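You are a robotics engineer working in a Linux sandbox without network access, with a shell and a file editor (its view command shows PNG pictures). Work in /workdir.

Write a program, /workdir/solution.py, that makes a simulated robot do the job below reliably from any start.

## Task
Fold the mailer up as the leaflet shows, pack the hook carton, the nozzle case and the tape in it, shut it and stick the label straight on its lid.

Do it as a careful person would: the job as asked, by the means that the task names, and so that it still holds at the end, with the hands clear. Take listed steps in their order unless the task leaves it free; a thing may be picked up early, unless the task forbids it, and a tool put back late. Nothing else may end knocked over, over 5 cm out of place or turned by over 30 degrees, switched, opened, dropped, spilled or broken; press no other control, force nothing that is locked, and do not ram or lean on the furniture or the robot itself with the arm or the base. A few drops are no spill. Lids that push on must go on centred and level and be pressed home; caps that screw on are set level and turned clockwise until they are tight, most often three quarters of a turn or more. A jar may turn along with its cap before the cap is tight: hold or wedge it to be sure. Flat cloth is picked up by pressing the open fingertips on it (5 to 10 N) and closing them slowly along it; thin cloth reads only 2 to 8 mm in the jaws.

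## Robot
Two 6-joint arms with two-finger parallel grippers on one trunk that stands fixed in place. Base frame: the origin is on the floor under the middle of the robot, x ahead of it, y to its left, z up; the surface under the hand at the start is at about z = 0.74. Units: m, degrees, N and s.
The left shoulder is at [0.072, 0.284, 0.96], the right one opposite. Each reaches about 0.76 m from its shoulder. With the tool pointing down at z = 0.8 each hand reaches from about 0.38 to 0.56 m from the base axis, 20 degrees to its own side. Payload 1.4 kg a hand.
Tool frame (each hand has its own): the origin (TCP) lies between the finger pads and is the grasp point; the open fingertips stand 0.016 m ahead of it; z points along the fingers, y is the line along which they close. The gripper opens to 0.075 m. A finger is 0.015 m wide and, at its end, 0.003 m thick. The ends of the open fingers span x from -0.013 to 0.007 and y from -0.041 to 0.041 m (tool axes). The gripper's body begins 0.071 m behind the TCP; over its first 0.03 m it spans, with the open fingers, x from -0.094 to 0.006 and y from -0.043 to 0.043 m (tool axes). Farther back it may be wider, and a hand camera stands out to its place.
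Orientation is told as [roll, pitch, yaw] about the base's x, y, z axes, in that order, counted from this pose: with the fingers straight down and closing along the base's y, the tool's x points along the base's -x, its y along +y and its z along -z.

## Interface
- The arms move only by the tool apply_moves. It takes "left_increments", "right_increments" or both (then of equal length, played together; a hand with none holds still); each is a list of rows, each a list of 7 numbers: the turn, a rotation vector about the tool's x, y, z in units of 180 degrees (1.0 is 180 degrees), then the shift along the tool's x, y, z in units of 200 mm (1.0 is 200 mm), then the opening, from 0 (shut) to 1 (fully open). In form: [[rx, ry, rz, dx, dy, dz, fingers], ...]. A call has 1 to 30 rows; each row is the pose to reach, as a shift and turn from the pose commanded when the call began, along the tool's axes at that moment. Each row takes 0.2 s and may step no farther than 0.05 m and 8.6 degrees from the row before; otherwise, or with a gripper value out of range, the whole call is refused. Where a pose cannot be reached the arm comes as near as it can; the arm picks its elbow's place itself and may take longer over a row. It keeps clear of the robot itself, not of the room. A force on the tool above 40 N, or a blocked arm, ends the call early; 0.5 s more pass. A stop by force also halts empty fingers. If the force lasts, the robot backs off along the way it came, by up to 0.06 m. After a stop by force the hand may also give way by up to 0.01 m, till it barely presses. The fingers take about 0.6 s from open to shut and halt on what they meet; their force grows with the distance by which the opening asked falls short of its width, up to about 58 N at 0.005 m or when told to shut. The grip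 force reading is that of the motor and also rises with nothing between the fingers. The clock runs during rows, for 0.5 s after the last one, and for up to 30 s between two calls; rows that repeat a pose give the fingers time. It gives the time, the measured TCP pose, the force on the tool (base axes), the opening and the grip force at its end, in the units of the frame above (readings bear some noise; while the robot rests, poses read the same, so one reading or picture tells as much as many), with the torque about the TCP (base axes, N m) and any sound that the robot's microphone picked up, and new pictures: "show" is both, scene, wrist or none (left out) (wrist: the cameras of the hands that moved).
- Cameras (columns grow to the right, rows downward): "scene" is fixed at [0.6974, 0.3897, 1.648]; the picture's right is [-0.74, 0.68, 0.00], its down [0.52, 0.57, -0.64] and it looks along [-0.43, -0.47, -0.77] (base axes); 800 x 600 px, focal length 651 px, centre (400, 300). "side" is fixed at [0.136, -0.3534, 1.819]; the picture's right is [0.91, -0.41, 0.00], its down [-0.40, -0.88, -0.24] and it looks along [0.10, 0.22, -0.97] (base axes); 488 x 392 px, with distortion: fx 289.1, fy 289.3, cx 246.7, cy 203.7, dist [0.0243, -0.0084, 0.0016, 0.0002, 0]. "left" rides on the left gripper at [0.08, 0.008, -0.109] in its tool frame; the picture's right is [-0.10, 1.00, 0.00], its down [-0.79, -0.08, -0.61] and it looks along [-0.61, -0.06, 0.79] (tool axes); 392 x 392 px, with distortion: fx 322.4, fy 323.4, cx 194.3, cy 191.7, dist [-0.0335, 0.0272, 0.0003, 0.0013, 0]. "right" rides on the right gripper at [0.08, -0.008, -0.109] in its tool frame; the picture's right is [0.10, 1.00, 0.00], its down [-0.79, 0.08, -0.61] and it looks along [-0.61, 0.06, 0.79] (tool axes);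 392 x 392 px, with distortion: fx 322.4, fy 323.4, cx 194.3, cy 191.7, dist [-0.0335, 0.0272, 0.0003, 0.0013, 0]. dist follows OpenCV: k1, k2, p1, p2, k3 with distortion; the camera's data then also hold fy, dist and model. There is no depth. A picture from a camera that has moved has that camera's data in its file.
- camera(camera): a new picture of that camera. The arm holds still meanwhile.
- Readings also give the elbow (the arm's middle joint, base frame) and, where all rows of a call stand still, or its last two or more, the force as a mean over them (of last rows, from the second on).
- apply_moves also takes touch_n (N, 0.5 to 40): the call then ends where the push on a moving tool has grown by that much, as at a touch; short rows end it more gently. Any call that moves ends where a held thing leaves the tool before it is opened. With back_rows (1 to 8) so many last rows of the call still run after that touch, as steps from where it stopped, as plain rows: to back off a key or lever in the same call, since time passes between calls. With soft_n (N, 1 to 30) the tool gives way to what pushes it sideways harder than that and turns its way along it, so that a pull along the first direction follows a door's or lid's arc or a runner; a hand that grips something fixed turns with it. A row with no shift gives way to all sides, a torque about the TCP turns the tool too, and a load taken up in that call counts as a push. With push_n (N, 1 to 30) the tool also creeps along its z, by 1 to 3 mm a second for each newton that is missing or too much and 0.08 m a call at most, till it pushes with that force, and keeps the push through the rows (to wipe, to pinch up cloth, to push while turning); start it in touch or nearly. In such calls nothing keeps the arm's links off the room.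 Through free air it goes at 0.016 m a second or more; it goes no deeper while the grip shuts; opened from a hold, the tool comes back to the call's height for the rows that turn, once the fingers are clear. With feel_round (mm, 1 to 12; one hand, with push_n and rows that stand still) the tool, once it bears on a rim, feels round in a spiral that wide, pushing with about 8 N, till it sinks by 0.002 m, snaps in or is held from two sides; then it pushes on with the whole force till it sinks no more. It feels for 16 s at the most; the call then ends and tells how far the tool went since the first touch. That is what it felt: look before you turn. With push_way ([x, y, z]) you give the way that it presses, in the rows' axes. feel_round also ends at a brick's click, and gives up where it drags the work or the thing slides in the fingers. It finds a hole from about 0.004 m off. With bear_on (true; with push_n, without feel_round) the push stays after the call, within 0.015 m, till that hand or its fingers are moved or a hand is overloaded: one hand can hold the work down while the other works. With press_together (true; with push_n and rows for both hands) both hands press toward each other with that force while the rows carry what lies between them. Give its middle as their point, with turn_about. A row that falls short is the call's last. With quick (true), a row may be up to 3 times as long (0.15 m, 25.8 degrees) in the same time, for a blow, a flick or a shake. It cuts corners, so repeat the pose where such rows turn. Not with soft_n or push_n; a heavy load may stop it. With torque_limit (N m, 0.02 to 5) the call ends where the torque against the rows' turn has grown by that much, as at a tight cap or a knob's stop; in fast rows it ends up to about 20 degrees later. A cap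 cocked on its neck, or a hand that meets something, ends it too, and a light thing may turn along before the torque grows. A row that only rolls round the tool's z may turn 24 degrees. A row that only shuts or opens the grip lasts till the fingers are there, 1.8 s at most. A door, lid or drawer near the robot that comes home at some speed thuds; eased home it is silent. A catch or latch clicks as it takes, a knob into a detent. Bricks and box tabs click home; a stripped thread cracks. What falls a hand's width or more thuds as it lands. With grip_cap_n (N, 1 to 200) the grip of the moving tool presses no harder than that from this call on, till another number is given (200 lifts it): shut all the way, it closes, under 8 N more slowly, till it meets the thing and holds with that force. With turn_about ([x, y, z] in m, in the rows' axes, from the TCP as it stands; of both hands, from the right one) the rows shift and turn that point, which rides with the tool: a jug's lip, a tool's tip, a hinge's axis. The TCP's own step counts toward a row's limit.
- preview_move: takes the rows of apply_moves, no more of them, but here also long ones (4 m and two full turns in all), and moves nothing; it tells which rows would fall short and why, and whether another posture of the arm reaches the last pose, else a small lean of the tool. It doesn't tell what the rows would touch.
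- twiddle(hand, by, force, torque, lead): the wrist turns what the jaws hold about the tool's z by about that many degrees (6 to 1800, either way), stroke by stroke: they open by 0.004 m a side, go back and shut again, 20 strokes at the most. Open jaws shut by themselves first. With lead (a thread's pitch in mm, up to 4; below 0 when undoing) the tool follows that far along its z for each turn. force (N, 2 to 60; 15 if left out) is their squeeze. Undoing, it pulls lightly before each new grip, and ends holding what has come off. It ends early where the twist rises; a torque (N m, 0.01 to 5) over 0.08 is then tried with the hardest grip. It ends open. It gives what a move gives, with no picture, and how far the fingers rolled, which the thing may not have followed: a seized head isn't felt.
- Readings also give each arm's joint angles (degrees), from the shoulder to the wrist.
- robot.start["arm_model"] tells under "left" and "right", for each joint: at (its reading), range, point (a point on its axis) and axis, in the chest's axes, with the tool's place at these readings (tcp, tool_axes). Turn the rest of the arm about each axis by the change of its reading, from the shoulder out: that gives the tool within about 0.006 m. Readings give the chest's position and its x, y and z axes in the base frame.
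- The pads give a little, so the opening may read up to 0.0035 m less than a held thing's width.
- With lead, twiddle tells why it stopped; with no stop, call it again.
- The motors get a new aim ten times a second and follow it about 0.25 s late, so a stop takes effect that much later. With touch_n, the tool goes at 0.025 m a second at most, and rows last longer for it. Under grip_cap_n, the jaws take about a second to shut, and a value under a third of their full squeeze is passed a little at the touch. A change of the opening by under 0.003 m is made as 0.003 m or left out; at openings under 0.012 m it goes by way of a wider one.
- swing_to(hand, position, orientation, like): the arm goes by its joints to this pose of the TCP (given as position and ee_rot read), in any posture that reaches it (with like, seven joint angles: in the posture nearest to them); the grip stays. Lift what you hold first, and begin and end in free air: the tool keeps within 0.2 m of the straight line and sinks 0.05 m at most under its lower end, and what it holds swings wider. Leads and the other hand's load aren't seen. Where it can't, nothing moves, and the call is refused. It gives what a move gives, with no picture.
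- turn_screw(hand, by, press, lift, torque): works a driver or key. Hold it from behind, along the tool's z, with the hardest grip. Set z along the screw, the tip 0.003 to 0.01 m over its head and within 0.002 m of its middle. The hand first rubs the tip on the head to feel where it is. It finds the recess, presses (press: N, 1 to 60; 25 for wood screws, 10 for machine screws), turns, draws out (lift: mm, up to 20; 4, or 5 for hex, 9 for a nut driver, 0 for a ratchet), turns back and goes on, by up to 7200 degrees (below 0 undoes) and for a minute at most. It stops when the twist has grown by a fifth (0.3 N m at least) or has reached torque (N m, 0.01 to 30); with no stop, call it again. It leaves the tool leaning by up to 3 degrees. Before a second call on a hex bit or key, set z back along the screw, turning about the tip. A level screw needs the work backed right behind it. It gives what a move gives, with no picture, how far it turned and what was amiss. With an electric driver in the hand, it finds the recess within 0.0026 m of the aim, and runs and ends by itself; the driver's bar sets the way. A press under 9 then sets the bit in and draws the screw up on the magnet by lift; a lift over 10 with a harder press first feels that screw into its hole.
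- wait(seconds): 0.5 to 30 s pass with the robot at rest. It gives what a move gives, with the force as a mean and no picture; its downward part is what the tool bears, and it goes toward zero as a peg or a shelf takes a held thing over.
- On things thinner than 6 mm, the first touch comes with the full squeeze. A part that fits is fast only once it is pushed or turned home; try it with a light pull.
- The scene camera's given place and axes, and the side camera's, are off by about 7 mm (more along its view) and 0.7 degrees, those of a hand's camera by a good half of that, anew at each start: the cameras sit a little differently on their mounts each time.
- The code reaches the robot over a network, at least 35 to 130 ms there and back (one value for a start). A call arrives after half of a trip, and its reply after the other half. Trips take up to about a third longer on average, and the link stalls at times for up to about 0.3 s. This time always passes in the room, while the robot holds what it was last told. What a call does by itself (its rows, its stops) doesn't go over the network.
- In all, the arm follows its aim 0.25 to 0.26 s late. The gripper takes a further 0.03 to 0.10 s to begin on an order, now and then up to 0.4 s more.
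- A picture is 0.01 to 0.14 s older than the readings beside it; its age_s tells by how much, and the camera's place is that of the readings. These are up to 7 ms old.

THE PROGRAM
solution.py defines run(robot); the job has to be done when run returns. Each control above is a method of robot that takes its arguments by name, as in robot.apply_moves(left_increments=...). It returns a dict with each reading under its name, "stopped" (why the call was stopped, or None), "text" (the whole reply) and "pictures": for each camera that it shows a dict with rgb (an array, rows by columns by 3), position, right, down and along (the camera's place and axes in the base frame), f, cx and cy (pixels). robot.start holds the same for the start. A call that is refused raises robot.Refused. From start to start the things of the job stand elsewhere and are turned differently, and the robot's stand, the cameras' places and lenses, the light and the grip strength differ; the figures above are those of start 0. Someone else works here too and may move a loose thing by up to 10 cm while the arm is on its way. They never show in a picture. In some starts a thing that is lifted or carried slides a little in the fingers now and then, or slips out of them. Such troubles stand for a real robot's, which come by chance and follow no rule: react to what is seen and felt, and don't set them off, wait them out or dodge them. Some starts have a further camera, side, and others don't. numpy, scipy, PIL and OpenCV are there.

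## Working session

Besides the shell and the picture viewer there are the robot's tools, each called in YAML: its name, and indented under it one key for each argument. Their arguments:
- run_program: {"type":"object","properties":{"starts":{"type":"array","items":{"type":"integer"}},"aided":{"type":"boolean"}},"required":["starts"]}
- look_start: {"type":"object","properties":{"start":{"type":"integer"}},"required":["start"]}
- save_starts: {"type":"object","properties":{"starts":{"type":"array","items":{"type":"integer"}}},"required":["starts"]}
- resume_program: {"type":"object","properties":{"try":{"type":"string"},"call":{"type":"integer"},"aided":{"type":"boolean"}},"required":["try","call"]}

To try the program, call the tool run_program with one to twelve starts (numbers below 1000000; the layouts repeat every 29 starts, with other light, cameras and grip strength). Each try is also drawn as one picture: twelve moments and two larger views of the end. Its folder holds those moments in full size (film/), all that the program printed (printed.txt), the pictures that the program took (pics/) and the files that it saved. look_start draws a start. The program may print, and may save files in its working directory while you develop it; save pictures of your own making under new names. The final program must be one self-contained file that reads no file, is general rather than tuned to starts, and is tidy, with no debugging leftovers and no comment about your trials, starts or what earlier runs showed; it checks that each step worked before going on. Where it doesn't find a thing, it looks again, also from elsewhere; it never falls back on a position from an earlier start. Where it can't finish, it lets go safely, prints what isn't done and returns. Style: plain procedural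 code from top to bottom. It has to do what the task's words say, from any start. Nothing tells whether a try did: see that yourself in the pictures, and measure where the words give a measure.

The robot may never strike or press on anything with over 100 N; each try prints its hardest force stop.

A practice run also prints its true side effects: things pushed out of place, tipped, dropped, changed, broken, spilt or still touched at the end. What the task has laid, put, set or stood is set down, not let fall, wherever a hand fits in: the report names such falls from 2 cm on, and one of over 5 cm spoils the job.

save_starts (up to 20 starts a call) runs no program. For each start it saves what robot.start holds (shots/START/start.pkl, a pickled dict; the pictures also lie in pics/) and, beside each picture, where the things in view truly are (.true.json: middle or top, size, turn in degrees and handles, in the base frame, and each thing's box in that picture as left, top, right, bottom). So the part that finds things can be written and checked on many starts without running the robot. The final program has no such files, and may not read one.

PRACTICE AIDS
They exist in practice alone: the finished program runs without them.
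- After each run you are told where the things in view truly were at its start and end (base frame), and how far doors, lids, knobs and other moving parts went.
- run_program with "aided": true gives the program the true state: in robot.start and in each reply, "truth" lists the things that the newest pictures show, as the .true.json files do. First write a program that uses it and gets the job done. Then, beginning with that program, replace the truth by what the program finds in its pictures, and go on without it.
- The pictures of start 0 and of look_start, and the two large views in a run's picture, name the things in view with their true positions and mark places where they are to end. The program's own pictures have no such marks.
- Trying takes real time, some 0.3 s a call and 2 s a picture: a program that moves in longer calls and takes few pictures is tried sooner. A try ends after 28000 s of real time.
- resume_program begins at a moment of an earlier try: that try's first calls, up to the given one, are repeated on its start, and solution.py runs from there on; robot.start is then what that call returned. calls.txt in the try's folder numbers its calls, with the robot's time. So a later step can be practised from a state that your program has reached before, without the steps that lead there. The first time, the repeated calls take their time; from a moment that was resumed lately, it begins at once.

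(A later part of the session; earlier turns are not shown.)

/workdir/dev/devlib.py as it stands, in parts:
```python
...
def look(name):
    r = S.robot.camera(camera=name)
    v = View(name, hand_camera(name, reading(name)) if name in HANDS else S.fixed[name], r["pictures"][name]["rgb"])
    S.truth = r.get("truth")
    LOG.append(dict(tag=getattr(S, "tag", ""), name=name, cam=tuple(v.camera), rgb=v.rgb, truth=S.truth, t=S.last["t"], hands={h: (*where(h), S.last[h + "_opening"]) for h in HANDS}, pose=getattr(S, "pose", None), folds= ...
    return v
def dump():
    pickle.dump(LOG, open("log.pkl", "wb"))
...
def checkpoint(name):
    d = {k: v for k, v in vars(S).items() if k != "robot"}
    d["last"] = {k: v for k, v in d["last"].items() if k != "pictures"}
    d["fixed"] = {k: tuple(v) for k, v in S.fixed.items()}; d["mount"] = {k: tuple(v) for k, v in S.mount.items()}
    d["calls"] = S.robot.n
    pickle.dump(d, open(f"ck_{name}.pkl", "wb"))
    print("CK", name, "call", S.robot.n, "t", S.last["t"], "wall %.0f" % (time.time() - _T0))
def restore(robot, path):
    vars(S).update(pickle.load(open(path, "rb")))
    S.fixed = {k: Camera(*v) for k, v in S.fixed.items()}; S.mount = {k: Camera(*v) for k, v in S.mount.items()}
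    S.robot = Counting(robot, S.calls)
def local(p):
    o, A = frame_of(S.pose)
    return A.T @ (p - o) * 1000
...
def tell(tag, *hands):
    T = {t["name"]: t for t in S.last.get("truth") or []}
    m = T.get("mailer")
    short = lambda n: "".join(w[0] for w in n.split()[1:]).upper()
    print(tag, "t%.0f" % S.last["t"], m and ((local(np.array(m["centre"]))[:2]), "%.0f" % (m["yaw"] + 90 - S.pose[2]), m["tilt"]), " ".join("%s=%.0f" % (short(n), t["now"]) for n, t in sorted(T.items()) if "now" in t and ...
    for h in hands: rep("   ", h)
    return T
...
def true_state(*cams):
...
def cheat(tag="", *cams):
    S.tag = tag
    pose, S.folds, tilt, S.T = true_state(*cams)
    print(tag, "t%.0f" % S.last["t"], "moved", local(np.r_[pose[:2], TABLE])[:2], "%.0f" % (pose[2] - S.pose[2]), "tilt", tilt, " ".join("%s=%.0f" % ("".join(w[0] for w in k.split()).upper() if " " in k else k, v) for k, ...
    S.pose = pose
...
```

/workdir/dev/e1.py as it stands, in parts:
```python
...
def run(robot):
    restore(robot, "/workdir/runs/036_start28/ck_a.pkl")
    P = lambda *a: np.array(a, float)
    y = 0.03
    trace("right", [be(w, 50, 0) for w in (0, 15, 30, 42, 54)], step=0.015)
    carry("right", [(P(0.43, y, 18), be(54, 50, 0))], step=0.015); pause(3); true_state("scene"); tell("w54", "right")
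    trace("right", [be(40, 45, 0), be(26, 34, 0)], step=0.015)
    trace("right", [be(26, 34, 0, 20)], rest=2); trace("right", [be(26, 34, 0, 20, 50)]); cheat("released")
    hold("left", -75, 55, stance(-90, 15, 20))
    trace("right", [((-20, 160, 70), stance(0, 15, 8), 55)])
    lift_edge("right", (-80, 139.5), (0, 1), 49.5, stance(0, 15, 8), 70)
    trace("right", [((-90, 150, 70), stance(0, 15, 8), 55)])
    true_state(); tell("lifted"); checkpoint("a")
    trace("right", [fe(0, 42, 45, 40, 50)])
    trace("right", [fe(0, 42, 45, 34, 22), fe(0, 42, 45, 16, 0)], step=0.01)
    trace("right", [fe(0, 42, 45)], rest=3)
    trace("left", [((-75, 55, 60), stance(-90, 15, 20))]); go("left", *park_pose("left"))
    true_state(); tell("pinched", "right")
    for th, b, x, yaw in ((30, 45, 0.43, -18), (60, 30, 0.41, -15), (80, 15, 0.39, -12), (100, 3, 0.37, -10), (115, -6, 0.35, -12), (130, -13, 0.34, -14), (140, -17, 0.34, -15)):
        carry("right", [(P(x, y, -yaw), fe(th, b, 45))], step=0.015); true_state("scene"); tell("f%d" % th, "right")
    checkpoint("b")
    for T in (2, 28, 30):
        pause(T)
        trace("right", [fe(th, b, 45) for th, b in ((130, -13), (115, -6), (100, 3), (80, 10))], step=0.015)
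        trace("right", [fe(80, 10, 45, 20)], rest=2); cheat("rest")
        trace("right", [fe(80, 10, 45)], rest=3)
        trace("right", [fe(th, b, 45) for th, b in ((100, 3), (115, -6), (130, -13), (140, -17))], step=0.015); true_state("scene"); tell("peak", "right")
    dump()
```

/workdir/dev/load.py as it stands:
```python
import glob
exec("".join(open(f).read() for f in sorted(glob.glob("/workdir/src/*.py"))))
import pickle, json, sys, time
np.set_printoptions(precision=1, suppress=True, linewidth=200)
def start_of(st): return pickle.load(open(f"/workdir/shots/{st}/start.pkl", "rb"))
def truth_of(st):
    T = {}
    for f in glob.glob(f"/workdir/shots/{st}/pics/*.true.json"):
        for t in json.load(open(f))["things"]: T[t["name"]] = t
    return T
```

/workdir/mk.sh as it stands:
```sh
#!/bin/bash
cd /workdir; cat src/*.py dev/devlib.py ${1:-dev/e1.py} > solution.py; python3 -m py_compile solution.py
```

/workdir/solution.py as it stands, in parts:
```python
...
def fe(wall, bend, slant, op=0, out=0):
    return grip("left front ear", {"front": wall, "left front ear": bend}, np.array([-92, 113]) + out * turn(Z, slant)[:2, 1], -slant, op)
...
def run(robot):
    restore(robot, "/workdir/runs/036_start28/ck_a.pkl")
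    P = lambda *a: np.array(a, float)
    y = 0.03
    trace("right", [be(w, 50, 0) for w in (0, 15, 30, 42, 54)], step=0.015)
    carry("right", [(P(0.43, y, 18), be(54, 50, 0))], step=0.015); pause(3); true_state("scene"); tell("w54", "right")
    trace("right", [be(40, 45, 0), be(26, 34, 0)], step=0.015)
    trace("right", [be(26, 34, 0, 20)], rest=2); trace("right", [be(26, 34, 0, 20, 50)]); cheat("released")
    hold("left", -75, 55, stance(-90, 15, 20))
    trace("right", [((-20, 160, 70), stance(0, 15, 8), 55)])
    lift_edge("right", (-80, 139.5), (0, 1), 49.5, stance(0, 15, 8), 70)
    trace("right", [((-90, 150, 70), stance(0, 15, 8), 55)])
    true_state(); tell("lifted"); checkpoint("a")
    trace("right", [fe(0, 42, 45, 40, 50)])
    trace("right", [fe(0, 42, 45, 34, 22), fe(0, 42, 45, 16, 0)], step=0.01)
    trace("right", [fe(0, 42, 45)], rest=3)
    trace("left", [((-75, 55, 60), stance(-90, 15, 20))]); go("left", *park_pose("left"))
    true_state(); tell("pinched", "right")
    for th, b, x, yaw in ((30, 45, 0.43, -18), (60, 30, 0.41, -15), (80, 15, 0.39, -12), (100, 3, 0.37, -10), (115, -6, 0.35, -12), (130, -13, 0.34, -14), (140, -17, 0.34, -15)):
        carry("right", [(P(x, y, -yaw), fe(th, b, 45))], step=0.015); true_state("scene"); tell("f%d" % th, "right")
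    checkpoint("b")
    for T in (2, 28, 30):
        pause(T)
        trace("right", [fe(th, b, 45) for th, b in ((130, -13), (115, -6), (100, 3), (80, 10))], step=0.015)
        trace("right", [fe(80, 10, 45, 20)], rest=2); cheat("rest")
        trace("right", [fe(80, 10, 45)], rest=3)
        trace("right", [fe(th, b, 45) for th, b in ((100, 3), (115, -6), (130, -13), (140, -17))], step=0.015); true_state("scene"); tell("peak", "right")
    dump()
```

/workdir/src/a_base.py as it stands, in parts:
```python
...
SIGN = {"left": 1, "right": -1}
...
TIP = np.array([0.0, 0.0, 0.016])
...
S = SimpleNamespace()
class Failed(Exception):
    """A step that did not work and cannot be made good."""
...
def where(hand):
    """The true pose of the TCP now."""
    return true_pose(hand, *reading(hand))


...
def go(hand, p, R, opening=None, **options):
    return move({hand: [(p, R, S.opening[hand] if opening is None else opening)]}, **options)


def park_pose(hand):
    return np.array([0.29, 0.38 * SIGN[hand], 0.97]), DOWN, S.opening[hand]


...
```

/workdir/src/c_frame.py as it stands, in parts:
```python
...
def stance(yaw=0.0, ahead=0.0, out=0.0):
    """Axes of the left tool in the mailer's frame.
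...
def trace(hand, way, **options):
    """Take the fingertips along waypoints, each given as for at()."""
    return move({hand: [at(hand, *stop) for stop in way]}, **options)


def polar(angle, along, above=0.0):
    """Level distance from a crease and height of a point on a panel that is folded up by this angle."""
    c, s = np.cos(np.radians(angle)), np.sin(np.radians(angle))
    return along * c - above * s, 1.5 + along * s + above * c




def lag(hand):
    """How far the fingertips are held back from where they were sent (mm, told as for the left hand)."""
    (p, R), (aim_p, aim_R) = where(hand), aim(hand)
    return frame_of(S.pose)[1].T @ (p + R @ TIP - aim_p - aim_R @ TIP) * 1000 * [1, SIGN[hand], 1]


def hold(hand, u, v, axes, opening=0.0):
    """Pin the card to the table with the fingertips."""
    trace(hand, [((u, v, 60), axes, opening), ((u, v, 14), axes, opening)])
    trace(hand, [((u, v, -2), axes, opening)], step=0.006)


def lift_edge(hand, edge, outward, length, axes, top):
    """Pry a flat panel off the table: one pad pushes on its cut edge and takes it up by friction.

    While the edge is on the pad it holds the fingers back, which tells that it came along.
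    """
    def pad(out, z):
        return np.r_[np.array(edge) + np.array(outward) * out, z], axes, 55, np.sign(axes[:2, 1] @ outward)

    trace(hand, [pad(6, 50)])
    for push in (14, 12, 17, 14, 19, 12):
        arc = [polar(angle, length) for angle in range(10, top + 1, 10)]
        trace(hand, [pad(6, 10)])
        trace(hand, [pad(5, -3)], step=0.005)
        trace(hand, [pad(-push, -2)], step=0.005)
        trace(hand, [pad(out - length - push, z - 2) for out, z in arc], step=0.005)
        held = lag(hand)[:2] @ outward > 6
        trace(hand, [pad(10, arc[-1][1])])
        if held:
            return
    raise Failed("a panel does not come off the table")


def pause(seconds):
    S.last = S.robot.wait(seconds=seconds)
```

resume_program:
  try: "036_start28"
  call: 49
  aided: true

```text
start 28: the program crashed; ended at 134 s after 43 calls; force stops 0; side effects: order box front is still touched; picture: runs/042_start28/film.png
truly, at the start (base frame, m): mailer middle [0.33, 0.002, 0.741], turned -86.0 degrees; hook carton middle [0.574, -0.285, 0.752], turned -83.0 degrees; mailer inside top [0.334, 0.002, 0.743], turned -86.0 degrees; nozzle case middle [0.494, -0.289, 0.752], turned -93.0 degrees; tape middle [0.414, -0.293, 0.752], turned 93.0 degrees; label middle [0.349, 0.374, 0.815], turned -88.0 degrees; mailer left outer wall middle [0.321, 0.127, 0.741], turned to -0.0 degrees (shut 90.0, open 0.0); mailer left wall top middle [0.319, 0.163, 0.741], turned to 0.0 degrees (shut 90.0, open 0.0); mailer left back ear middle [0.407, 0.121, 0.741], turned to 0.0 degrees (shut 90.0, open 0.0); mailer left front ear middle [0.237, 0.109, 0.741], turned to -0.0 degrees (shut 90.0, open 0.0); mailer left inner wall middle [0.316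, 0.198, 0.741], turned to 0.0 degrees (shut 90.0, open 0.0); mailer back wall middle [0.416, 0.007, 0.741], turned to -0.0 degrees (shut 90.0, open 0.0); mailer front wall middle [0.244, -0.004, 0.741], turned to 0.0 degrees (shut 90.0, open 0.0); mailer left lid wing middle [0.494, 0.119, 0.741], turned to 0.0 degrees (shut 90.0, open 0.0); mailer lid middle [0.501, 0.013, 0.741], turned to -0.0 degrees (shut 90.0, open 0.0); mailer right outer wall middle [0.338, -0.124, 0.741], turned to -0.0 degrees (shut 90.0, open 0.0)
truly, at the end (base frame, m): mailer middle [0.44, 0.028, 0.742], turned -73.0 degrees; hook carton middle [0.574, -0.285, 0.752], turned -83.0 degrees; mailer inside top [0.444, 0.029, 0.743], turned -73.0 degrees; nozzle case middle [0.494, -0.289, 0.752], turned -93.0 degrees; tape middle [0.414, -0.293, 0.752], turned 93.0 degrees; label middle [0.349, 0.374, 0.815], turned -88.0 degrees; mailer left front ear middle [0.325, 0.112, 0.742], turned to 0.3 degrees (shut 90.0, open 0.0); mailer front wall middle [0.357, 0.003, 0.741], turned to -0.0 degrees (shut 90.0, open 0.0); mailer right front ear middle [0.392, -0.106, 0.742], turned to 1.0 degrees (shut 90.0, open 0.0); mailer left outer wall middle [0.403, 0.149, 0.742], turned to 0.2 degrees (shut 90.0, open 0.0); mailer right outer wall middle [0.477, -0.092, 0.742], turned to -0.0 degrees (shut 90.0, open 0.0); mailer right wall top middle [0.487, -0.127, 0.742], turned to -0.0 degrees (shut 90.0, open 0.0); mailer left wall top middle [0.392, 0.183, 0.742], turned to -0.0 degrees (shut 90.0, open 0.0); mailer right inner wall middle [0.497, -0.16, 0.742], turned to 0.0 degrees (shut 90.0, open 0.0); mailer left inner wall middle [0.382, 0.217, 0.742], turned to -0.0 degrees (shut 90.0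, open 0.0); mailer left back ear middle [0.485, 0.161, 0.754], turned to 0.1 degrees (shut 90.0, open 0.0)
truly, parts that move: mailer left outer wall turns from 90 (shut) to 0 (open) degrees: -0 at the start, -0 to 0.2 on the way, 0.2 at the end; mailer left wall top turns from 90 (shut) to 0 (open) degrees: 0 at the start, 0 to 0 on the way, -0 at the end; mailer left back ear turns from 90 (shut) to 0 (open) degrees: 0 at the start, 0 to 0.1 on the way, 0.1 at the end; mailer left front ear turns from 90 (shut) to 0 (open) degrees: -0 at the start, -0 to 0.3 on the way, 0.3 at the end; mailer left inner wall turns from 90 (shut) to 0 (open) degrees: 0 at the start, 0 to 0 on the way, -0 at the end; mailer back wall turns from 90 (shut) to 0 (open) degrees: -0 at the start, -0 to 50.9 on the way, 23.7 at the end; mailer front wall turns from 90 (shut) to 0 (open) degrees: 0 at the start, 0 to 2.1 on the way, -0 at the end; mailer left lid wing turns from 90 (shut) to 0 (open) degrees: 0 at the start, 0 to 0 on the way, 0 at the end
w54 t73 (array([6. , 2.3]), '-2', 2) BW=51 FW=2 RBE=48
    r tip [  58.3 -101.5   43.7] lag [-3.8  3.3  1.1] rot [1.3 1.5 0. ] F [-2.9  0.   1.8] op 2.1 
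released t77 moved [ 0.2 -0.1] -1 tilt 0 back=24 RBE=25
Traceback (most recent call last):
  File "solution.py", line 691, in run
    lift_edge("right", (-80, 139.5), (0, 1), 49.5, stance(0, 15, 8), 70)
    ~~~~~~~~~^^^^^^^^^^^^^^^^^^^^^^^^^^^^^^^^^^^^^^^^^^^^^^^^^^^^^^^^^^^
  File "solution.py", line 527, in lift_edge
    raise Failed("a panel does not come off the table")
<run_path>.Failed: a panel does not come off the table
```

```bash
cd /workdir && cp dev/e1.py dev/e_front.py && python3 - <<'EOF'
s = open("dev/e1.py").read()
head = s[:s.index('    lift_edge("right"')]
open("dev/e1.py", "w").write(head + '''    checkpoint("a")
    axes = stance(0, 15, 8)
    pad = lambda out, z: (np.r_[-80, 139.5 + out, z], axes, 55, 1)
    def show(tag):
        p, R = where("right"); q = local(p + R @ (TIP + [0, -S.last["right_opening"] / 2, 0]))
        print(tag, "pad", q, "lag", lag("right"), "F", S.last["right_ft_force"])
    trace("right", [pad(6, 50), pad(6, 10)]); show("above"); S.tag = "above"; look("right")
    trace("right", [pad(5, -3)], step=0.005); show("down"); look("right")
    trace("right", [pad(-14, -2)], step=0.005); show("push"); look("right")
    for z in (0, 2, 4, 7):
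        trace("right", [pad(-14, z)], step=0.005); show("z%d" % z); true_state("right"); tell("")
    dump()
''')
EOF
./mk.sh
```

```text
(no output)
```

resume_program:
  try: "036_start28"
  call: 49
  aided: true

```text
start 28: the program ran to its end; ended at 91 s after 26 calls; force stops 0; side effects: order box front is still touched; picture: runs/043_start28/film.png
truly, at the start (base frame, m): mailer middle [0.33, 0.002, 0.741], turned -86.0 degrees; hook carton middle [0.574, -0.285, 0.752], turned -83.0 degrees; mailer inside top [0.334, 0.002, 0.743], turned -86.0 degrees; nozzle case middle [0.494, -0.289, 0.752], turned -93.0 degrees; tape middle [0.414, -0.293, 0.752], turned 93.0 degrees; label middle [0.349, 0.374, 0.815], turned -88.0 degrees; mailer left outer wall middle [0.321, 0.127, 0.741], turned to -0.0 degrees (shut 90.0, open 0.0); mailer left wall top middle [0.319, 0.163, 0.741], turned to 0.0 degrees (shut 90.0, open 0.0); mailer left back ear middle [0.407, 0.121, 0.741], turned to 0.0 degrees (shut 90.0, open 0.0); mailer left front ear middle [0.237, 0.109, 0.741], turned to -0.0 degrees (shut 90.0, open 0.0); mailer left inner wall middle [0.316, 0.198, 0.741], turned to 0.0 degrees (shut 90.0, open 0.0); mailer back wall middle [0.416, 0.007, 0.741], turned to -0.0 degrees (shut 90.0, open 0.0); mailer front wall middle [0.244, -0.004, 0.741], turned to 0.0 degrees (shut 90.0, open 0.0); mailer left lid wing middle [0.494, 0.119, 0.741], turned to 0.0 degrees (shut 90.0, open 0.0); mailer lid middle [0.501, 0.013, 0.741], turned to -0.0 degrees (shut 90.0, open 0.0); mailer right outer wall middle [0.338, -0.124, 0.741], turned to -0.0 degrees (shut 90.0, open 0.0)
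truly, at the end (base frame, m): mailer middle [0.439, 0.029, 0.742], turned -73.0 degrees; hook carton middle [0.574, -0.285, 0.752], turned -83.0 degrees; mailer inside top [0.443, 0.031, 0.743], turned -73.0 degrees; nozzle case middle [0.494, -0.289, 0.752], turned -93.0 degrees; tape middle [0.414, -0.293, 0.752], turned 93.0 degrees; label middle [0.349, 0.374, 0.815], turned -88.0 degrees; mailer right front ear middle [0.391, -0.104, 0.741], turned to -0.0 degrees (shut 90.0, open 0.0); mailer left front ear middle [0.324, 0.113, 0.742], turned to 0.3 degrees (shut 90.0, open 0.0); mailer front wall middle [0.357, 0.004, 0.741], turned to -0.0 degrees (shut 90.0, open 0.0); mailer right outer wall middle [0.476, -0.091, 0.742], turned to 0.0 degrees (shut 90.0, open 0.0); mailer left outer wall middle [0.402, 0.15, 0.742], turned to 0.3 degrees (shut 90.0, open 0.0); mailer right wall top middle [0.486, -0.125, 0.742], turned to -0.0 degrees (shut 90.0, open 0.0); mailer right inner wall middle [0.497, -0.159, 0.742], turned to -0.0 degrees (shut 90.0, open 0.0); mailer left wall top middle [0.392, 0.184, 0.742], turned to 0.0 degrees (shut 90.0, open 0.0); mailer left inner wall middle [0.381, 0.218, 0.742], turned to -0.0 degrees (shut 90.0, open 0.0); mailer right back ear middle [0.547, -0.054, 0.763], turned to 25.0 degrees (shut 90.0, open 0.0)
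truly, parts that move: mailer left outer wall turns from 90 (shut) to 0 (open) degrees: -0 at the start, -0 to 0.3 on the way, 0.3 at the end; mailer left wall top turns from 90 (shut) to 0 (open) degrees: 0 at the start, 0 to 0 on the way, 0 at the end; mailer left back ear turns from 90 (shut) to 0 (open) degrees: 0 at the start, 0 to 0 on the way, 0 at the end; mailer left front ear turns from 90 (shut) to 0 (open) degrees: -0 at the start, -0 to 0.3 on the way, 0.3 at the end; mailer left inner wall turns from 90 (shut) to 0 (open) degrees: 0 at the start, 0 to 0 on the way, -0 at the end; mailer back wall turns from 90 (shut) to 0 (open) degrees: -0 at the start, -0 to 50.9 on the way, 23.6 at the end; mailer front wall turns from 90 (shut) to 0 (open) degrees: 0 at the start, 0 to 2.1 on the way, -0 at the end; mailer left lid wing turns from 90 (shut) to 0 (open) degrees: 0 at the start, 0 to 0 on the way, 0 at the end
w54 t73 (array([6. , 2.3]), '-2', 2) BW=51 FW=2 RBE=48
    r tip [  58.3 -101.5   43.7] lag [-3.8  3.3  1.1] rot [1.3 1.5 0. ] F [-2.9  0.   1.8] op 2.1 
released t77 moved [1.5 0.5] -1 tilt 0 back=24 RBE=25
CK a call 61 t 83.3 wall 38
above pad [ -80.  -144.7   12. ] lag [-0.2 -0.8  2. ] F [-0.7, -0.6, 1.2]
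down pad [ -80.6 -145.1    0.4] lag [-0.7  0.7  3.5] F [-3.9, -1.3, 9.7]
push pad [ -80.4 -139.     1.1] lag [-0.5 13.2  1.6] F [0.1, -4.1, 5.8]
z0 pad [ -80.6 -135.6    1.6] lag [-0.8  9.9  0.4] F [0.9, -3.2, 1.0]
 t89 (array([ 7.1, -3.2]), '-0', 0) RBE=25
z2 pad [ -81.  -135.7    2.1] lag [-1.1 10.  -1.1] F [2.8, -0.4, -1.1]
 t90 (array([ 7.1, -3.2]), '-0', 0) RBE=25
z4 pad [ -81.5 -135.7    3.7] lag [-1.6  9.9 -1.5] F [2.1, -2.6, -2.0]
 t90 (array([ 6.8, -4.2]), '-0', 0) RBE=25
z7 pad [ -81.  -129.     6.9] lag [-1.2  3.5 -0.4] F [0.0, -1.2, -1.6]
 t91 (array([ 6.8, -4.2]), '-0', 0) RBE=25
```

```bash
cd /workdir && python3 dev/show.py 043; python3 - <<'EOF'
import pickle, cv2, numpy as np
L = pickle.load(open("/workdir/runs/043_start28/log.pkl","rb"))
ims=[cv2.resize(e["rgb"][::-1,::-1,::-1][60:260,60:330],None,fx=2,fy=2,interpolation=cv2.INTER_CUBIC) for e in L if e["name"]=="right"]
cv2.imwrite("/workdir/v/a.png", np.vstack([np.hstack(ims[:3]),np.hstack([ims[3],ims[5],ims[6]])]))
EOF
```

```text
[(0, 'pinched', 'scene'), (1, 'released', 'scene'), (2, 'released', 'side'), (3, 'above', 'right'), (4, 'above', 'right'), (5, 'above', 'right'), (6, 'above', 'right'), (7, 'above', 'right'), (8, 'above', 'right'), (9, 'above', 'right')]
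```

View /workdir/v/a.png

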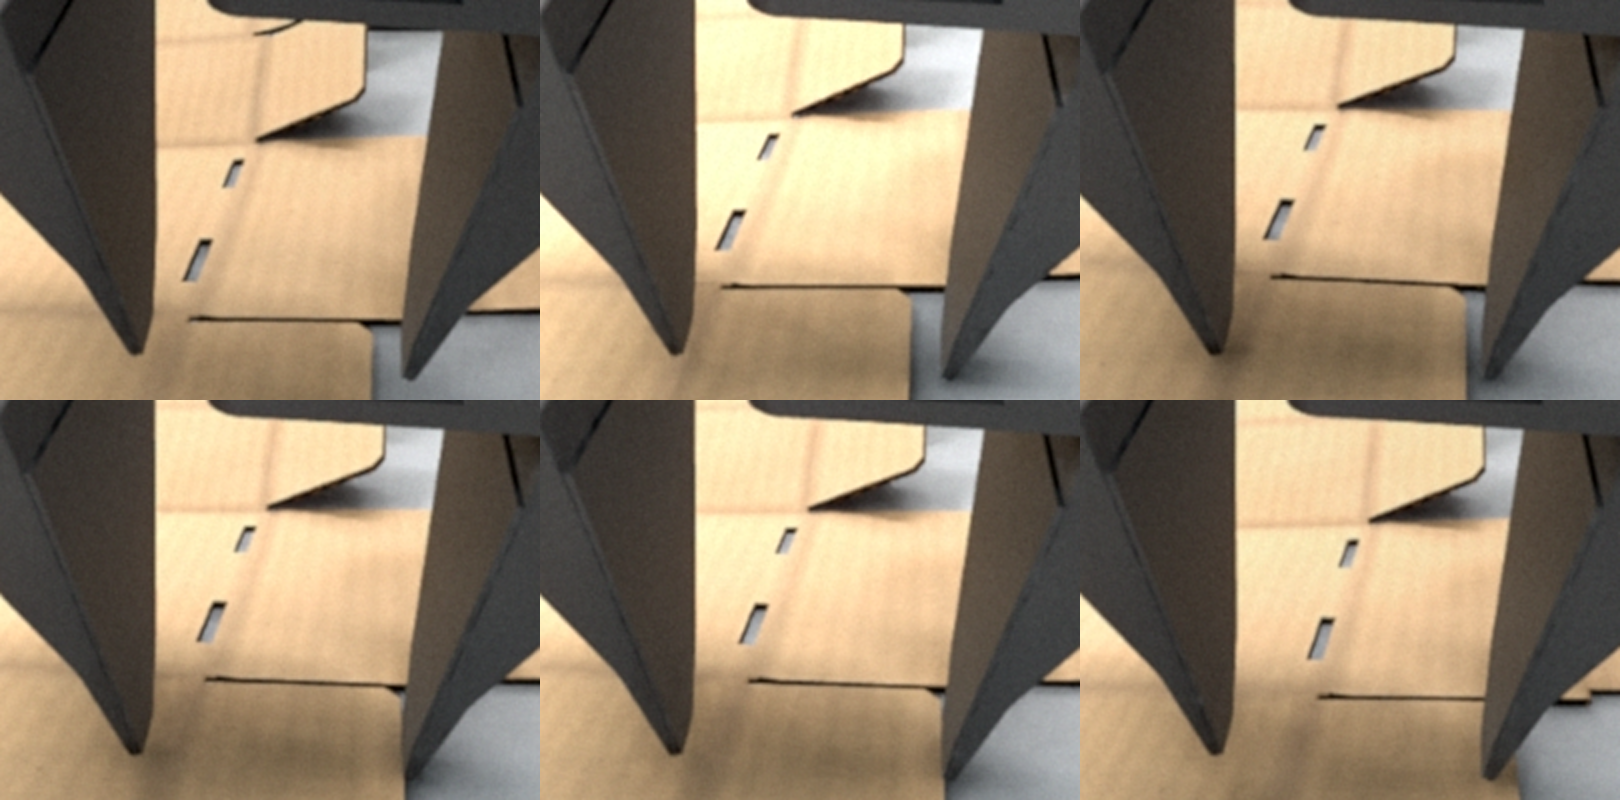

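```bash
cd /workdir && cat > dev/e1.py <<'EOF'
def run(robot):
    restore(robot, "/workdir/runs/043_start28/ck_a.pkl")
    for ahead, out, push, z0 in [(0, 8, 14, -2), (0, 0, 14, -2), (0, 20, 14, -2), (0, 35, 14, -2), (8, 8, 14, -2), (15, 0, 14, -2), (15, 20, 14, -2), (15, 35, 14, -2), (-8, 8, 14, -2), (-15, 8, 14, -2), (0, 8, 8, -2), (0, 8, 22, -2), (0, 3, 14, -2), (15, 8, 22, -2), (0, 14, 14, -2), (4, 8, 14, -2)]:
        axes = stance(0, ahead, out)
        pad = lambda out, z: (np.r_[-80, 139.5 + out, z], axes, 55, 1)
        def show():
            p, R = where("right"); q = local(p + R @ (TIP + [0, -S.last["right_opening"] / 2, 0]))
            return "pad %s F %s" % (q[1:], S.last["right_ft_force"][1:])
        trace("right", [pad(6, 25), pad(6, 10)])
        trace("right", [pad(5, -3), pad(-push, z0)], step=0.005); a = show()
        trace("right", [pad(-push - 1, 11)], step=0.005); b = show()
        f = true_state("right")[1]
        print(ahead, out, push, "|", a, "|", b, "| ear %.0f" % f["right front ear"])
        trace("right", [pad(-push, 3), pad(8, 3), pad(8, 25)], step=0.01)
EOF
./mk.sh
```

```text
(no output)
```

resume_program:
  try: "043_start28"
  call: 61
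  aided: true

```text
start 28: the program ran to its end; ended at 189 s after 80 calls; force stops 0; side effects: order box front is still touched; picture: runs/044_start28/film.png
truly, at the start (base frame, m): mailer middle [0.33, 0.002, 0.741], turned -86.0 degrees; hook carton middle [0.574, -0.285, 0.752], turned -83.0 degrees; mailer inside top [0.334, 0.002, 0.743], turned -86.0 degrees; nozzle case middle [0.494, -0.289, 0.752], turned -93.0 degrees; tape middle [0.414, -0.293, 0.752], turned 93.0 degrees; label middle [0.349, 0.374, 0.815], turned -88.0 degrees; mailer left outer wall middle [0.321, 0.127, 0.741], turned to -0.0 degrees (shut 90.0, open 0.0); mailer left wall top middle [0.319, 0.163, 0.741], turned to 0.0 degrees (shut 90.0, open 0.0); mailer left back ear middle [0.407, 0.121, 0.741], turned to 0.0 degrees (shut 90.0, open 0.0); mailer left front ear middle [0.237, 0.109, 0.741], turned to -0.0 degrees (shut 90.0, open 0.0); mailer left inner wall middle [0.316, 0.198, 0.741], turned to 0.0 degrees (shut 90.0, open 0.0); mailer back wall middle [0.416, 0.007, 0.741], turned to -0.0 degrees (shut 90.0, open 0.0); mailer front wall middle [0.244, -0.004, 0.741], turned to 0.0 degrees (shut 90.0, open 0.0); mailer left lid wing middle [0.494, 0.119, 0.741], turned to 0.0 degrees (shut 90.0, open 0.0); mailer lid middle [0.501, 0.013, 0.741], turned to -0.0 degrees (shut 90.0, open 0.0); mailer right outer wall middle [0.338, -0.124, 0.741], turned to -0.0 degrees (shut 90.0, open 0.0)
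truly, at the end (base frame, m): mailer middle [0.441, 0.028, 0.742], turned -74.0 degrees; hook carton middle [0.574, -0.285, 0.752], turned -83.0 degrees; mailer inside top [0.445, 0.029, 0.743], turned -74.0 degrees; nozzle case middle [0.494, -0.289, 0.752], turned -93.0 degrees; tape middle [0.414, -0.293, 0.752], turned 93.0 degrees; label middle [0.349, 0.374, 0.815], turned -88.0 degrees; mailer right front ear middle [0.392, -0.105, 0.742], turned to 1.2 degrees (shut 90.0, open 0.0); mailer left front ear middle [0.328, 0.113, 0.742], turned to 0.3 degrees (shut 90.0, open 0.0); mailer front wall middle [0.359, 0.004, 0.741], turned to -0.0 degrees (shut 90.0, open 0.0); mailer right outer wall middle [0.477, -0.093, 0.742], turned to 0.0 degrees (shut 90.0, open 0.0); mailer right wall top middle [0.487, -0.127, 0.742], turned to -0.0 degrees (shut 90.0, open 0.0); mailer left outer wall middle [0.406, 0.149, 0.742], turned to 0.3 degrees (shut 90.0, open 0.0); mailer right inner wall middle [0.497, -0.161, 0.742], turned to -0.0 degrees (shut 90.0, open 0.0); mailer left wall top middle [0.396, 0.183, 0.742], turned to -0.0 degrees (shut 90.0, open 0.0); mailer left inner wall middle [0.386, 0.217, 0.742], turned to -0.0 degrees (shut 90.0, open 0.0); mailer right back ear middle [0.548, -0.057, 0.763], turned to 25.0 degrees (shut 90.0, open 0.0)
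truly, parts that move: mailer left outer wall turns from 90 (shut) to 0 (open) degrees: -0 at the start, -0 to 0.3 on the way, 0.3 at the end; mailer left wall top turns from 90 (shut) to 0 (open) degrees: 0 at the start, 0 to 0 on the way, -0 at the end; mailer left back ear turns from 90 (shut) to 0 (open) degrees: 0 at the start, 0 to 0.1 on the way, 0.1 at the end; mailer left front ear turns from 90 (shut) to 0 (open) degrees: -0 at the start, -0 to 0.3 on the way, 0.3 at the end; mailer left inner wall turns from 90 (shut) to 0 (open) degrees: 0 at the start, 0 to 0 on the way, -0 at the end; mailer back wall turns from 90 (shut) to 0 (open) degrees: -0 at the start, -0 to 50.9 on the way, 23.6 at the end; mailer front wall turns from 90 (shut) to 0 (open) degrees: 0 at the start, 0 to 2.1 on the way, -0 at the end; mailer left lid wing turns from 90 (shut) to 0 (open) degrees: 0 at the start, 0 to 0 on the way, 0 at the end
0 8 14 | pad [-135.1   -0.1] F [-5.2, 2.8] | pad [-134.6   10.2] F [-3.6, -2.0] | ear 11
0 0 14 | pad [-138.1    5. ] F [-5.2, 7.8] | pad [-127.1   10.4] F [0.6, -1.7] | ear 0
0 20 14 | pad [-135.6    0. ] F [-2.3, 4.2] | pad [-134.6    9.2] F [-3.8, -2.5] | ear 9
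0 35 14 | pad [-135.1    0.2] F [-6.1, 9.9] | pad [-135.3    5.9] F [-5.4, -2.4] | ear 6
8 8 14 | pad [-135.9    0.6] F [-4.9, 4.7] | pad [-135.1   10.5] F [-2.4, -1.0] | ear 12
15 0 14 | pad [-140.8    6.3] F [-9.6, 19.0] | pad [-126.3   10.7] F [1.2, -1.4] | ear 0
15 20 14 | pad [-142.8    0.4] F [-7.9, 16.1] | pad [-127.9    9.3] F [-1.1, -1.7] | ear -0
15 35 14 | pad [-142.1    0.3] F [-13.8, 22.1] | pad [-128.     8.1] F [-1.2, -0.5] | ear -0
-8 8 14 | pad [-136.    1.] F [-4.8, 5.0] | pad [-135.8   10.5] F [-0.1, -2.1] | ear 9
-15 8 14 | pad [-135.7    2.4] F [-0.2, 4.2] | pad [-135.6   10.5] F [-4.5, -1.7] | ear 9
0 8 8 | pad [-136.8   -0.3] F [-4.5, 4.6] | pad [-136.4   10.2] F [-0.2, -2.2] | ear 11
0 8 22 | pad [-135.2    0. ] F [-6.8, 3.0] | pad [-134.8   10.4] F [-5.1, -0.5] | ear 12
0 3 14 | pad [-135.7    2.1] F [-3.0, 6.5] | pad [-135.3   10.3] F [-3.5, -1.9] | ear 10
15 8 22 | pad [-135.4    1. ] F [-6.4, 6.0] | pad [-120.3   10.5] F [-0.4, -1.9] | ear 1
0 14 14 | pad [-136.1   -0.2] F [-5.2, 5.6] | pad [-136.1    8.9] F [-2.3, -1.0] | ear 9
4 8 14 | pad [-136.7    0.1] F [-4.3, 5.0] | pad [-135.8    9.5] F [-3.1, -2.5] | ear 11
```

```bash
cd /workdir && python3 - <<'EOF'
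s = open("src/c_frame.py").read()
a = s.index("def lift_edge"); b = s.index("def pause")
s = s[:a] + '''def lift_edge(hand, u, v, length, top, opening=55):
    """Pry a flat side panel off the table: one pad pushes on its cut edge and takes it up by friction.

    While the edge is on the pad it holds the fingers back, which tells that it came along.
    """
    def pad(out, z):
        return (u, v + out, z), stance(0, 3, 14), opening, 1

    def arc(angle, push):
        out, z = polar(angle, length)
        return pad(out - length - push, floor + z - 2.5)

    trace(hand, [pad(10, 50)])
    for push in (12, 16, 10, 18):
        trace(hand, [pad(10, 12)])
        trace(hand, [pad(10, -5)], step=0.005)
        floor = lag(hand)[2] - 5
        trace(hand, [pad(9, floor - 0.5), pad(-push, floor - 0.5)], step=0.005)
        trace(hand, [arc(angle, push) for angle in (8, 16, 22)], step=0.004)
        if lag(hand)[1] > push / 2:
            trace(hand, [arc(angle, np.interp(angle, [25, 55], [push, 3])) for angle in range(30, top + 1, 10)], step=0.006)
            return
        trace(hand, [pad(10, 25)])
    raise Failed("a panel does not come off the table")


''' + s[b:]
open("src/c_frame.py", "w").write(s)
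s = open("dev/e_front.py").read()
a = s.index('    restore('); b = s.index('    lift_edge(')
s = s[:a] + '''    restore(robot, "/workdir/runs/043_start28/ck_a.pkl")
    P = lambda *a: np.array(a, float)
    y = 0.03
''' + s[b:]
s = s.replace('lift_edge("right", (-80, 139.5), (0, 1), 49.5, stance(0, 15, 8), 70)', 'lift_edge("right", -80, 139.5, 49.5, 70); true_state("right"); tell("top")\n    trace("right", [((-80, 150, 55), stance(0, 3, 14), 55, 1)], step=0.015)')
open("dev/e1.py", "w").write(s)
EOF
./mk.sh
```

```text
(no output)
```

resume_program:
  try: "043_start28"
  call: 61
  aided: true

```text
start 28: the program ran to its end; ended at 127 s after 39 calls; force stops 0; side effects: none; picture: runs/045_start28/film.png
truly, at the start (base frame, m): mailer middle [0.33, 0.002, 0.741], turned -86.0 degrees; hook carton middle [0.574, -0.285, 0.752], turned -83.0 degrees; mailer inside top [0.334, 0.002, 0.743], turned -86.0 degrees; nozzle case middle [0.494, -0.289, 0.752], turned -93.0 degrees; tape middle [0.414, -0.293, 0.752], turned 93.0 degrees; label middle [0.349, 0.374, 0.815], turned -88.0 degrees; mailer left outer wall middle [0.321, 0.127, 0.741], turned to -0.0 degrees (shut 90.0, open 0.0); mailer left wall top middle [0.319, 0.163, 0.741], turned to 0.0 degrees (shut 90.0, open 0.0); mailer left back ear middle [0.407, 0.121, 0.741], turned to 0.0 degrees (shut 90.0, open 0.0); mailer left front ear middle [0.237, 0.109, 0.741], turned to -0.0 degrees (shut 90.0, open 0.0); mailer left inner wall middle [0.316, 0.198, 0.741], turned to 0.0 degrees (shut 90.0, open 0.0); mailer back wall middle [0.416, 0.007, 0.741], turned to -0.0 degrees (shut 90.0, open 0.0); mailer front wall middle [0.244, -0.004, 0.741], turned to 0.0 degrees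 (shut 90.0, open 0.0); mailer left lid wing middle [0.494, 0.119, 0.741], turned to 0.0 degrees (shut 90.0, open 0.0); mailer lid middle [0.501, 0.013, 0.741], turned to -0.0 degrees (shut 90.0, open 0.0); mailer right outer wall middle [0.338, -0.124, 0.741], turned to -0.0 degrees (shut 90.0, open 0.0)
truly, at the end (base frame, m): mailer middle [0.439, 0.029, 0.742], turned -73.0 degrees; hook carton middle [0.574, -0.285, 0.752], turned -83.0 degrees; mailer inside top [0.443, 0.03, 0.743], turned -73.0 degrees; nozzle case middle [0.494, -0.289, 0.752], turned -93.0 degrees; tape middle [0.414, -0.293, 0.752], turned 93.0 degrees; label middle [0.349, 0.374, 0.815], turned -88.0 degrees; mailer right outer wall middle [0.476, -0.091, 0.742], turned to 0.0 degrees (shut 90.0, open 0.0); mailer right wall top middle [0.487, -0.126, 0.742], turned to -0.0 degrees (shut 90.0, open 0.0); mailer right front ear middle [0.391, -0.104, 0.742], turned to 0.9 degrees (shut 90.0, open 0.0); mailer right inner wall middle [0.497, -0.159, 0.742], turned to -0.0 degrees (shut 90.0, open 0.0); mailer right back ear middle [0.547, -0.054, 0.763], turned to 25.0 degrees (shut 90.0, open 0.0); mailer front wall middle [0.357, 0.004, 0.742], turned to -0.0 degrees (shut 90.0, open 0.0); mailer back wall middle [0.52, 0.054, 0.755], turned to 23.5 degrees (shut 90.0, open 0.0); mailer right lid wing middle [0.625, -0.025, 0.788], turned to 0.0 degrees (shut 90.0, open 0.0); order tray middle [0.494, -0.289, 0.746], turned -87.0 degrees; label feeder middle [0.386, 0.375, 0.777], turned -88.0 degrees
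truly, parts that move: mailer left outer wall turns from 90 (shut) to 0 (open) degrees: -0 at the start, -0 to 0.3 on the way, 0.3 at the end; mailer left wall top turns from 90 (shut) to 0 (open) degrees: 0 at the start, 0 to 0 on the way, 0 at the end; mailer left back ear turns from 90 (shut) to 0 (open) degrees: 0 at the start, 0 to 0.1 on the way, 0.1 at the end; mailer left front ear turns from 90 (shut) to 0 (open) degrees: -0 at the start, -0 to 0.3 on the way, 0.3 at the end; mailer left inner wall turns from 90 (shut) to 0 (open) degrees: 0 at the start, 0 to 0 on the way, -0 at the end; mailer back wall turns from 90 (shut) to 0 (open) degrees: -0 at the start, -0 to 23.5 on the way, 23.5 at the end; mailer front wall turns from 90 (shut) to 0 (open) degrees: 0 at the start, 0 to 0 on the way, -0 at the end; mailer left lid wing turns from 90 (shut) to 0 (open) degrees: 0 at the start, 0 to 0 on the way, 0 at the end
top t93 (array([ 6.8, -4.2]), '-0', 0) RBE=25
lifted t95 (array([ 6.8, -4.2]), '-0', 0) 
CK a call 72 t 95.4 wall 28
pinched t105 (array([ 6.8, -4.2]), '-0', 0) BW=24 RBE=25
    r tip [ -92.  -106.5   17.9] lag [-0.   0.6  1. ] rot [ 0.1 -0.   0.2] F [-0.8 -0.5 -0.7] op 0.0 
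f30 t106 (array([ 8.3, -3.7]), '-1', 0) BW=24 RBE=25
    r tip [ -78.3 -106.9   35. ] lag [ 0.5 -0.7  0.4] rot [ 0.1 -0.2 -0.1] F [-2.8  0.1  1.2] op 0.0 
f60 t108 (array([27.8, -8.5]), '2', 0) BW=24 RBE=25
    r tip [ -63.1 -109.9   40. ] lag [-0.1 -0.  -0.1] rot [-0.2 -0.6  0.1] F [ 0.4  0.6 -0.7] op 0.0 
f80 t110 (array([ 47.7, -11.2]), '5', 0) BW=24 RBE=25
    r tip [ -53.9 -112.4   40.3] lag [ 0.8 -0.2  0.3] rot [-0.2 -0.4  0.3] F [-0.6  1.4  2.9] op 0.0 
f100 t111 (array([ 67.8, -13. ]), '7', 0) BW=24 RBE=25
    r tip [ -45.8 -112.5   39. ] lag [0.4 0.5 0.3] rot [-0.2 -0.3  0.4] F [-2.4  1.6  0.7] op 0.0 
f115 t112 (array([ 86.8, -19.5]), '5', 0) BW=24 RBE=25
    r tip [ -39.7 -113.4   38.3] lag [ 0.4 -0.5  1.3] rot [ 0.2 -0.5  0.1] F [ 2.9 -0.5 -1.4] op 0.0 
f130 t114 (array([ 95.8, -24.9]), '3', 0) BW=24 RBE=25
    r tip [ -32.8 -112.4   35.1] lag [0.8 0.1 1.2] rot [ 0.1 -0.3 -0.1] F [-3.  -0.7  2.5] op 0.0 
f140 t115 (array([ 95.4, -26.6]), '2', 0) BW=24 RBE=25
    r tip [ -29.  -111.7   32.4] lag [0.2 0.3 1.3] rot [ 0.  -0.3  0. ] F [-3.7  0.4  1.4] op 0.0 
CK b call 93 t 114.9 wall 57
rest t122 moved [ 88.1 -23.7] 2 tilt 0 back=24 RBE=25
ROOM right [25, 16, 3, -9]
SHORT None ['right hand out of reach, approached as far as the arm can: row 11 (row 11: joint 4 at its end (1 is at the shoulder); short by 0.005 m and 6.0 degrees)']
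```

```bash
cd /workdir && cp dev/e1.py dev/e_front.py && cat > dev/e1.py <<'EOF'
def run(robot):
    restore(robot, "/workdir/runs/043_start28/ck_a.pkl")
    for hand, u, v, L, name, out, push, step in [("right", -80, 139.5, 49.5, "right front ear", 14, 12, 0.004), ("right", -80, 139.5, 49.5, "right front ear", 8, 14, 0.02),  ("right", 0, 227.3, 62, "right inner", 8, 14, 0.02), ("left", -80, 139.5, 49.5, "left front ear", 8, 14, 0.02), ("left", 0, 227.3, 62, "left inner", 8, 8, 0.02)]:
        if hand == "left" and u:
            trace("left", [((-75, 55, 60), stance(-90, 15, 20))]); go("left", *park_pose("left")); hold("right", -40, 55, stance(-90, 15, 20))
        axes = stance(0, 3, out)
        pad = lambda out, z: (np.r_[u, v + out, z], axes, 55, 1)
        def show(tag, see=False):
            p, R = where(hand); q = local(p + R @ (TIP + [0, SIGN[hand] * S.last[hand + "_opening"] / 2, 0]))
            f = true_state(hand)[1] if see else {}
            print(name, tag, "pad %s lag %s F %s" % (q[1:], lag(hand)[1:], S.last[hand + "_ft_force"][1:]), {k: round(a) for k, a in f.items() if hand in k and abs(a) > 0.4 and "back" not in k})
        def arc(angle, push):
            o, z = polar(angle, L)
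            return pad(o - L - push, floor + z - 2.5)
        trace(hand, [pad(10, 50), pad(10, 12)])
        trace(hand, [pad(10, -5)], step=0.005); floor = lag(hand)[2] - 5; show("down")
        trace(hand, [pad(9, floor - 0.5), pad(-push, floor - 0.5)], step=0.005); show("push")
        if step < 0.01:
            for a in (8, 16, 22): trace(hand, [arc(a, push)], step=step); show("a%d" % a, True)
        else:
            trace(hand, [arc(a, push) for a in (15, 30, 42)], step=step); show("a42", True)
        trace(hand, [pad(10, 45)]); show("off", True)
EOF
./mk.sh
```

```text
(no output)
```

resume_program:
  try: "043_start28"
  call: 61
  aided: true

```text
start 28: the program ran to its end; ended at 131 s after 43 calls; force stops 0; side effects: order box is still touched; picture: runs/046_start28/film.png
truly, at the start (base frame, m): mailer middle [0.33, 0.002, 0.741], turned -86.0 degrees; hook carton middle [0.574, -0.285, 0.752], turned -83.0 degrees; mailer inside top [0.334, 0.002, 0.743], turned -86.0 degrees; nozzle case middle [0.494, -0.289, 0.752], turned -93.0 degrees; tape middle [0.414, -0.293, 0.752], turned 93.0 degrees; label middle [0.349, 0.374, 0.815], turned -88.0 degrees; mailer left outer wall middle [0.321, 0.127, 0.741], turned to -0.0 degrees (shut 90.0, open 0.0); mailer left wall top middle [0.319, 0.163, 0.741], turned to 0.0 degrees (shut 90.0, open 0.0); mailer left back ear middle [0.407, 0.121, 0.741], turned to 0.0 degrees (shut 90.0, open 0.0); mailer left front ear middle [0.237, 0.109, 0.741], turned to -0.0 degrees (shut 90.0, open 0.0); mailer left inner wall middle [0.316, 0.198, 0.741], turned to 0.0 degrees (shut 90.0, open 0.0); mailer back wall middle [0.416, 0.007, 0.741], turned to -0.0 degrees (shut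 90.0, open 0.0); mailer front wall middle [0.244, -0.004, 0.741], turned to 0.0 degrees (shut 90.0, open 0.0); mailer left lid wing middle [0.494, 0.119, 0.741], turned to 0.0 degrees (shut 90.0, open 0.0); mailer lid middle [0.501, 0.013, 0.741], turned to -0.0 degrees (shut 90.0, open 0.0); mailer right outer wall middle [0.338, -0.124, 0.741], turned to -0.0 degrees (shut 90.0, open 0.0)
truly, at the end (base frame, m): mailer middle [0.44, 0.03, 0.741], turned -73.0 degrees; hook carton middle [0.574, -0.285, 0.752], turned -83.0 degrees; mailer inside top [0.444, 0.031, 0.743], turned -73.0 degrees; nozzle case middle [0.494, -0.289, 0.752], turned -93.0 degrees; tape middle [0.414, -0.293, 0.752], turned 93.0 degrees; label middle [0.349, 0.374, 0.815], turned -88.0 degrees; mailer left inner wall middle [0.382, 0.218, 0.742], turned to -0.1 degrees (shut 90.0, open 0.0); mailer right front ear middle [0.392, -0.104, 0.748], turned to 14.9 degrees (shut 90.0, open 0.0); mailer front wall middle [0.357, 0.004, 0.742], turned to 0.0 degrees (shut 90.0, open 0.0); mailer right outer wall middle [0.477, -0.091, 0.742], turned to 0.3 degrees (shut 90.0, open 0.0); mailer left wall top middle [0.392, 0.184, 0.742], turned to -0.2 degrees (shut 90.0, open 0.0); mailer left outer wall middle [0.403, 0.15, 0.742], turned to 0.2 degrees (shut 90.0, open 0.0); mailer right wall top middle [0.488, -0.125, 0.742], turned to -0.3 degrees (shut 90.0, open 0.0); mailer right back ear middle [0.548, -0.054, 0.763], turned to 25.0 degrees (shut 90.0, open 0.0); mailer left back ear middle [0.485, 0.163, 0.754], turned to 0.1 degrees (shut 90.0, open 0.0); mailer right inner wall middle [0.498, -0.159, 0.742], turned to -0.2 degrees (shut 90.0, open 0.0)
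truly, parts that move: mailer left outer wall turns from 90 (shut) to 0 (open) degrees: -0 at the start, -0 to 6.1 on the way, 0.2 at the end; mailer left wall top turns from 90 (shut) to 0 (open) degrees: 0 at the start, -0.2 to 11.3 on the way, -0.2 at the end; mailer left back ear turns from 90 (shut) to 0 (open) degrees: 0 at the start, 0 to 0.1 on the way, 0.1 at the end; mailer left front ear turns from 90 (shut) to 0 (open) degrees: -0 at the start, -0 to 35.6 on the way, 12.4 at the end; mailer left inner wall turns from 90 (shut) to 0 (open) degrees: 0 at the start, -0.1 to 10.9 on the way, -0.1 at the end; mailer back wall turns from 90 (shut) to 0 (open) degrees: -0 at the start, -0 to 23.4 on the way, 23.4 at the end; mailer front wall turns from 90 (shut) to 0 (open) degrees: 0 at the start, 0 to 0 on the way, 0 at the end; mailer left lid wing turns from 90 (shut) to 0 (open) degrees: 0 at the start, 0 to 0 on the way, 0 at the end
right front ear down pad [-150.4   -0.5] lag [1.  4.5] F [-1.0, 9.3] {}
right front ear push pad [-135.5    0.1] lag [7.7 0.4] F [-6.1, 2.7] {}
right front ear a8 pad [-135.5    4.4] lag [ 8.2 -1.9] F [-3.4, -3.5] {'right front ear': 4}
right front ear a16 pad [-134.4   10.7] lag [ 8.5 -2.4] F [-0.9, -2.5] {'right front ear': 11}
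right front ear a22 pad [-133.5   15.6] lag [ 9.3 -2.4] F [-3.3, -2.8] {'right front ear': 17}
right front ear off pad [-150.7   43.3] lag [ 1.2 -1.9] F [1.7, -0.7] {'right front ear': 1}
right front ear down pad [-149.1   -0.7] lag [-0.4  4.3] F [-0.7, 8.2] {}
right front ear push pad [-135.2    0.6] lag [9.5 0.6] F [-5.2, 1.5] {}
right front ear a42 pad [-124.9   32. ] lag [11.9 -0.8] F [-3.5, -0.3] {'right front ear': 40}
right front ear off pad [-150.3   45.3] lag [0.8 0.3] F [-1.6, -1.1] {'right front ear': 15}
right inner down pad [-238.    -0.5] lag [0.7 4.4] F [0.7, 6.5] {}
right inner push pad [-224.     0.3] lag [10.4  0.3] F [-2.5, 0.6] {}
right inner a42 pad [-214.5   40.1] lag [16.7 -1.7] F [-4.1, -0.2] {'right front ear': 15, 'right outer': 4, 'right top': 13, 'right inner': 13}
right inner off pad [-237.2   46.1] lag [-0.1  1.1] F [-1.6, 0.8] {'right front ear': 15}
left front ear down pad [149.8  -0.5] lag [0.2 4.4] F [2.2, 16.7] {}
left front ear push pad [145.3   0.3] lag [19.4 -0.7] F [7.5, 8.9] {}
left front ear a42 pad [128.8  30.4] lag [15.6 -2.9] F [3.8, -0.3] {'left front ear': 36}
left front ear off pad [152.   44.8] lag [ 2.4 -0.4] F [-1.2, -1.2] {'left front ear': 12}
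left inner down pad [238.4  -1. ] lag [1.  3.9] F [0.5, 13.2] {}
left inner push pad [230.7  -0.1] lag [11.   0.2] F [4.0, 4.5] {}
left inner a42 pad [219.4  38.5] lag [15.6 -2.7] F [2.7, -0.1] {'left front ear': 12, 'left outer': 6, 'left top': 11, 'left inner': 11}
left inner off pad [240.6  44.8] lag [ 3.1 -0.5] F [-1.2, -0.9] {}
```

```bash
cd /workdir && python3 - <<'EOF'
s = open("src/c_frame.py").read()
a = s.index("def lift_edge"); b = s.index("def pause")
s = s[:a] + '''def lift_edge(hand, u, v, length, top=48, opening=55):
    """Pry a flat side panel off the table: one pad pushes on its cut edge and takes it up briskly by friction.

    While the edge is on the pad it holds the fingers back, which tells that it came along.
    """
    def pad(out, z):
        return (u, v + out, z), stance(0, 3, 8), opening, 1

    trace(hand, [pad(10, 50)])
    for push in (14, 17, 11, 20):
        trace(hand, [pad(10, 12)])
        trace(hand, [pad(10, -5)], step=0.005)
        floor = lag(hand)[2] - 5
        trace(hand, [pad(9, floor - 0.5), pad(-push, floor - 0.5)], step=0.005)
        arc = [polar(angle, length) for angle in np.linspace(0, top, 4)[1:]]
        trace(hand, [pad(out - length - push, floor + z - 2.5) for out, z in arc], step=0.02)
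        held = lag(hand)[1] > 6.5
        trace(hand, [pad(12, 45)])
        if held:
            return
    raise Failed("a panel does not come off the table")


''' + s[b:]
open("src/c_frame.py", "w").write(s)
s = open("dev/e_front.py").read()
a = s.index('    lift_edge('); b = s.index('    trace("right", [fe(0, 42, 45)], rest=3)')
s = s[:a] + '''    lift_edge("right", -80, 139.5, 49.5)
    true_state("right"); tell("lifted")
    p, R, _ = fe(0, 45, 45)
    trace("right", [(p + [0, 55, 35], R, 34), (p + [0, 52, 0], R, 34)])
    trace("right", [(p, R, 34)], step=0.015); true_state("right"); tell("in", "right")
''' + s[b:].replace("fe(0, 42, 45)]", "fe(0, 45, 45)]")
s = s.replace('cheat("rest")', 'true_state("scene"); tell("rest")')
open("dev/e1.py", "w").write(s)
EOF
./mk.sh
```

```text
(no output)
```

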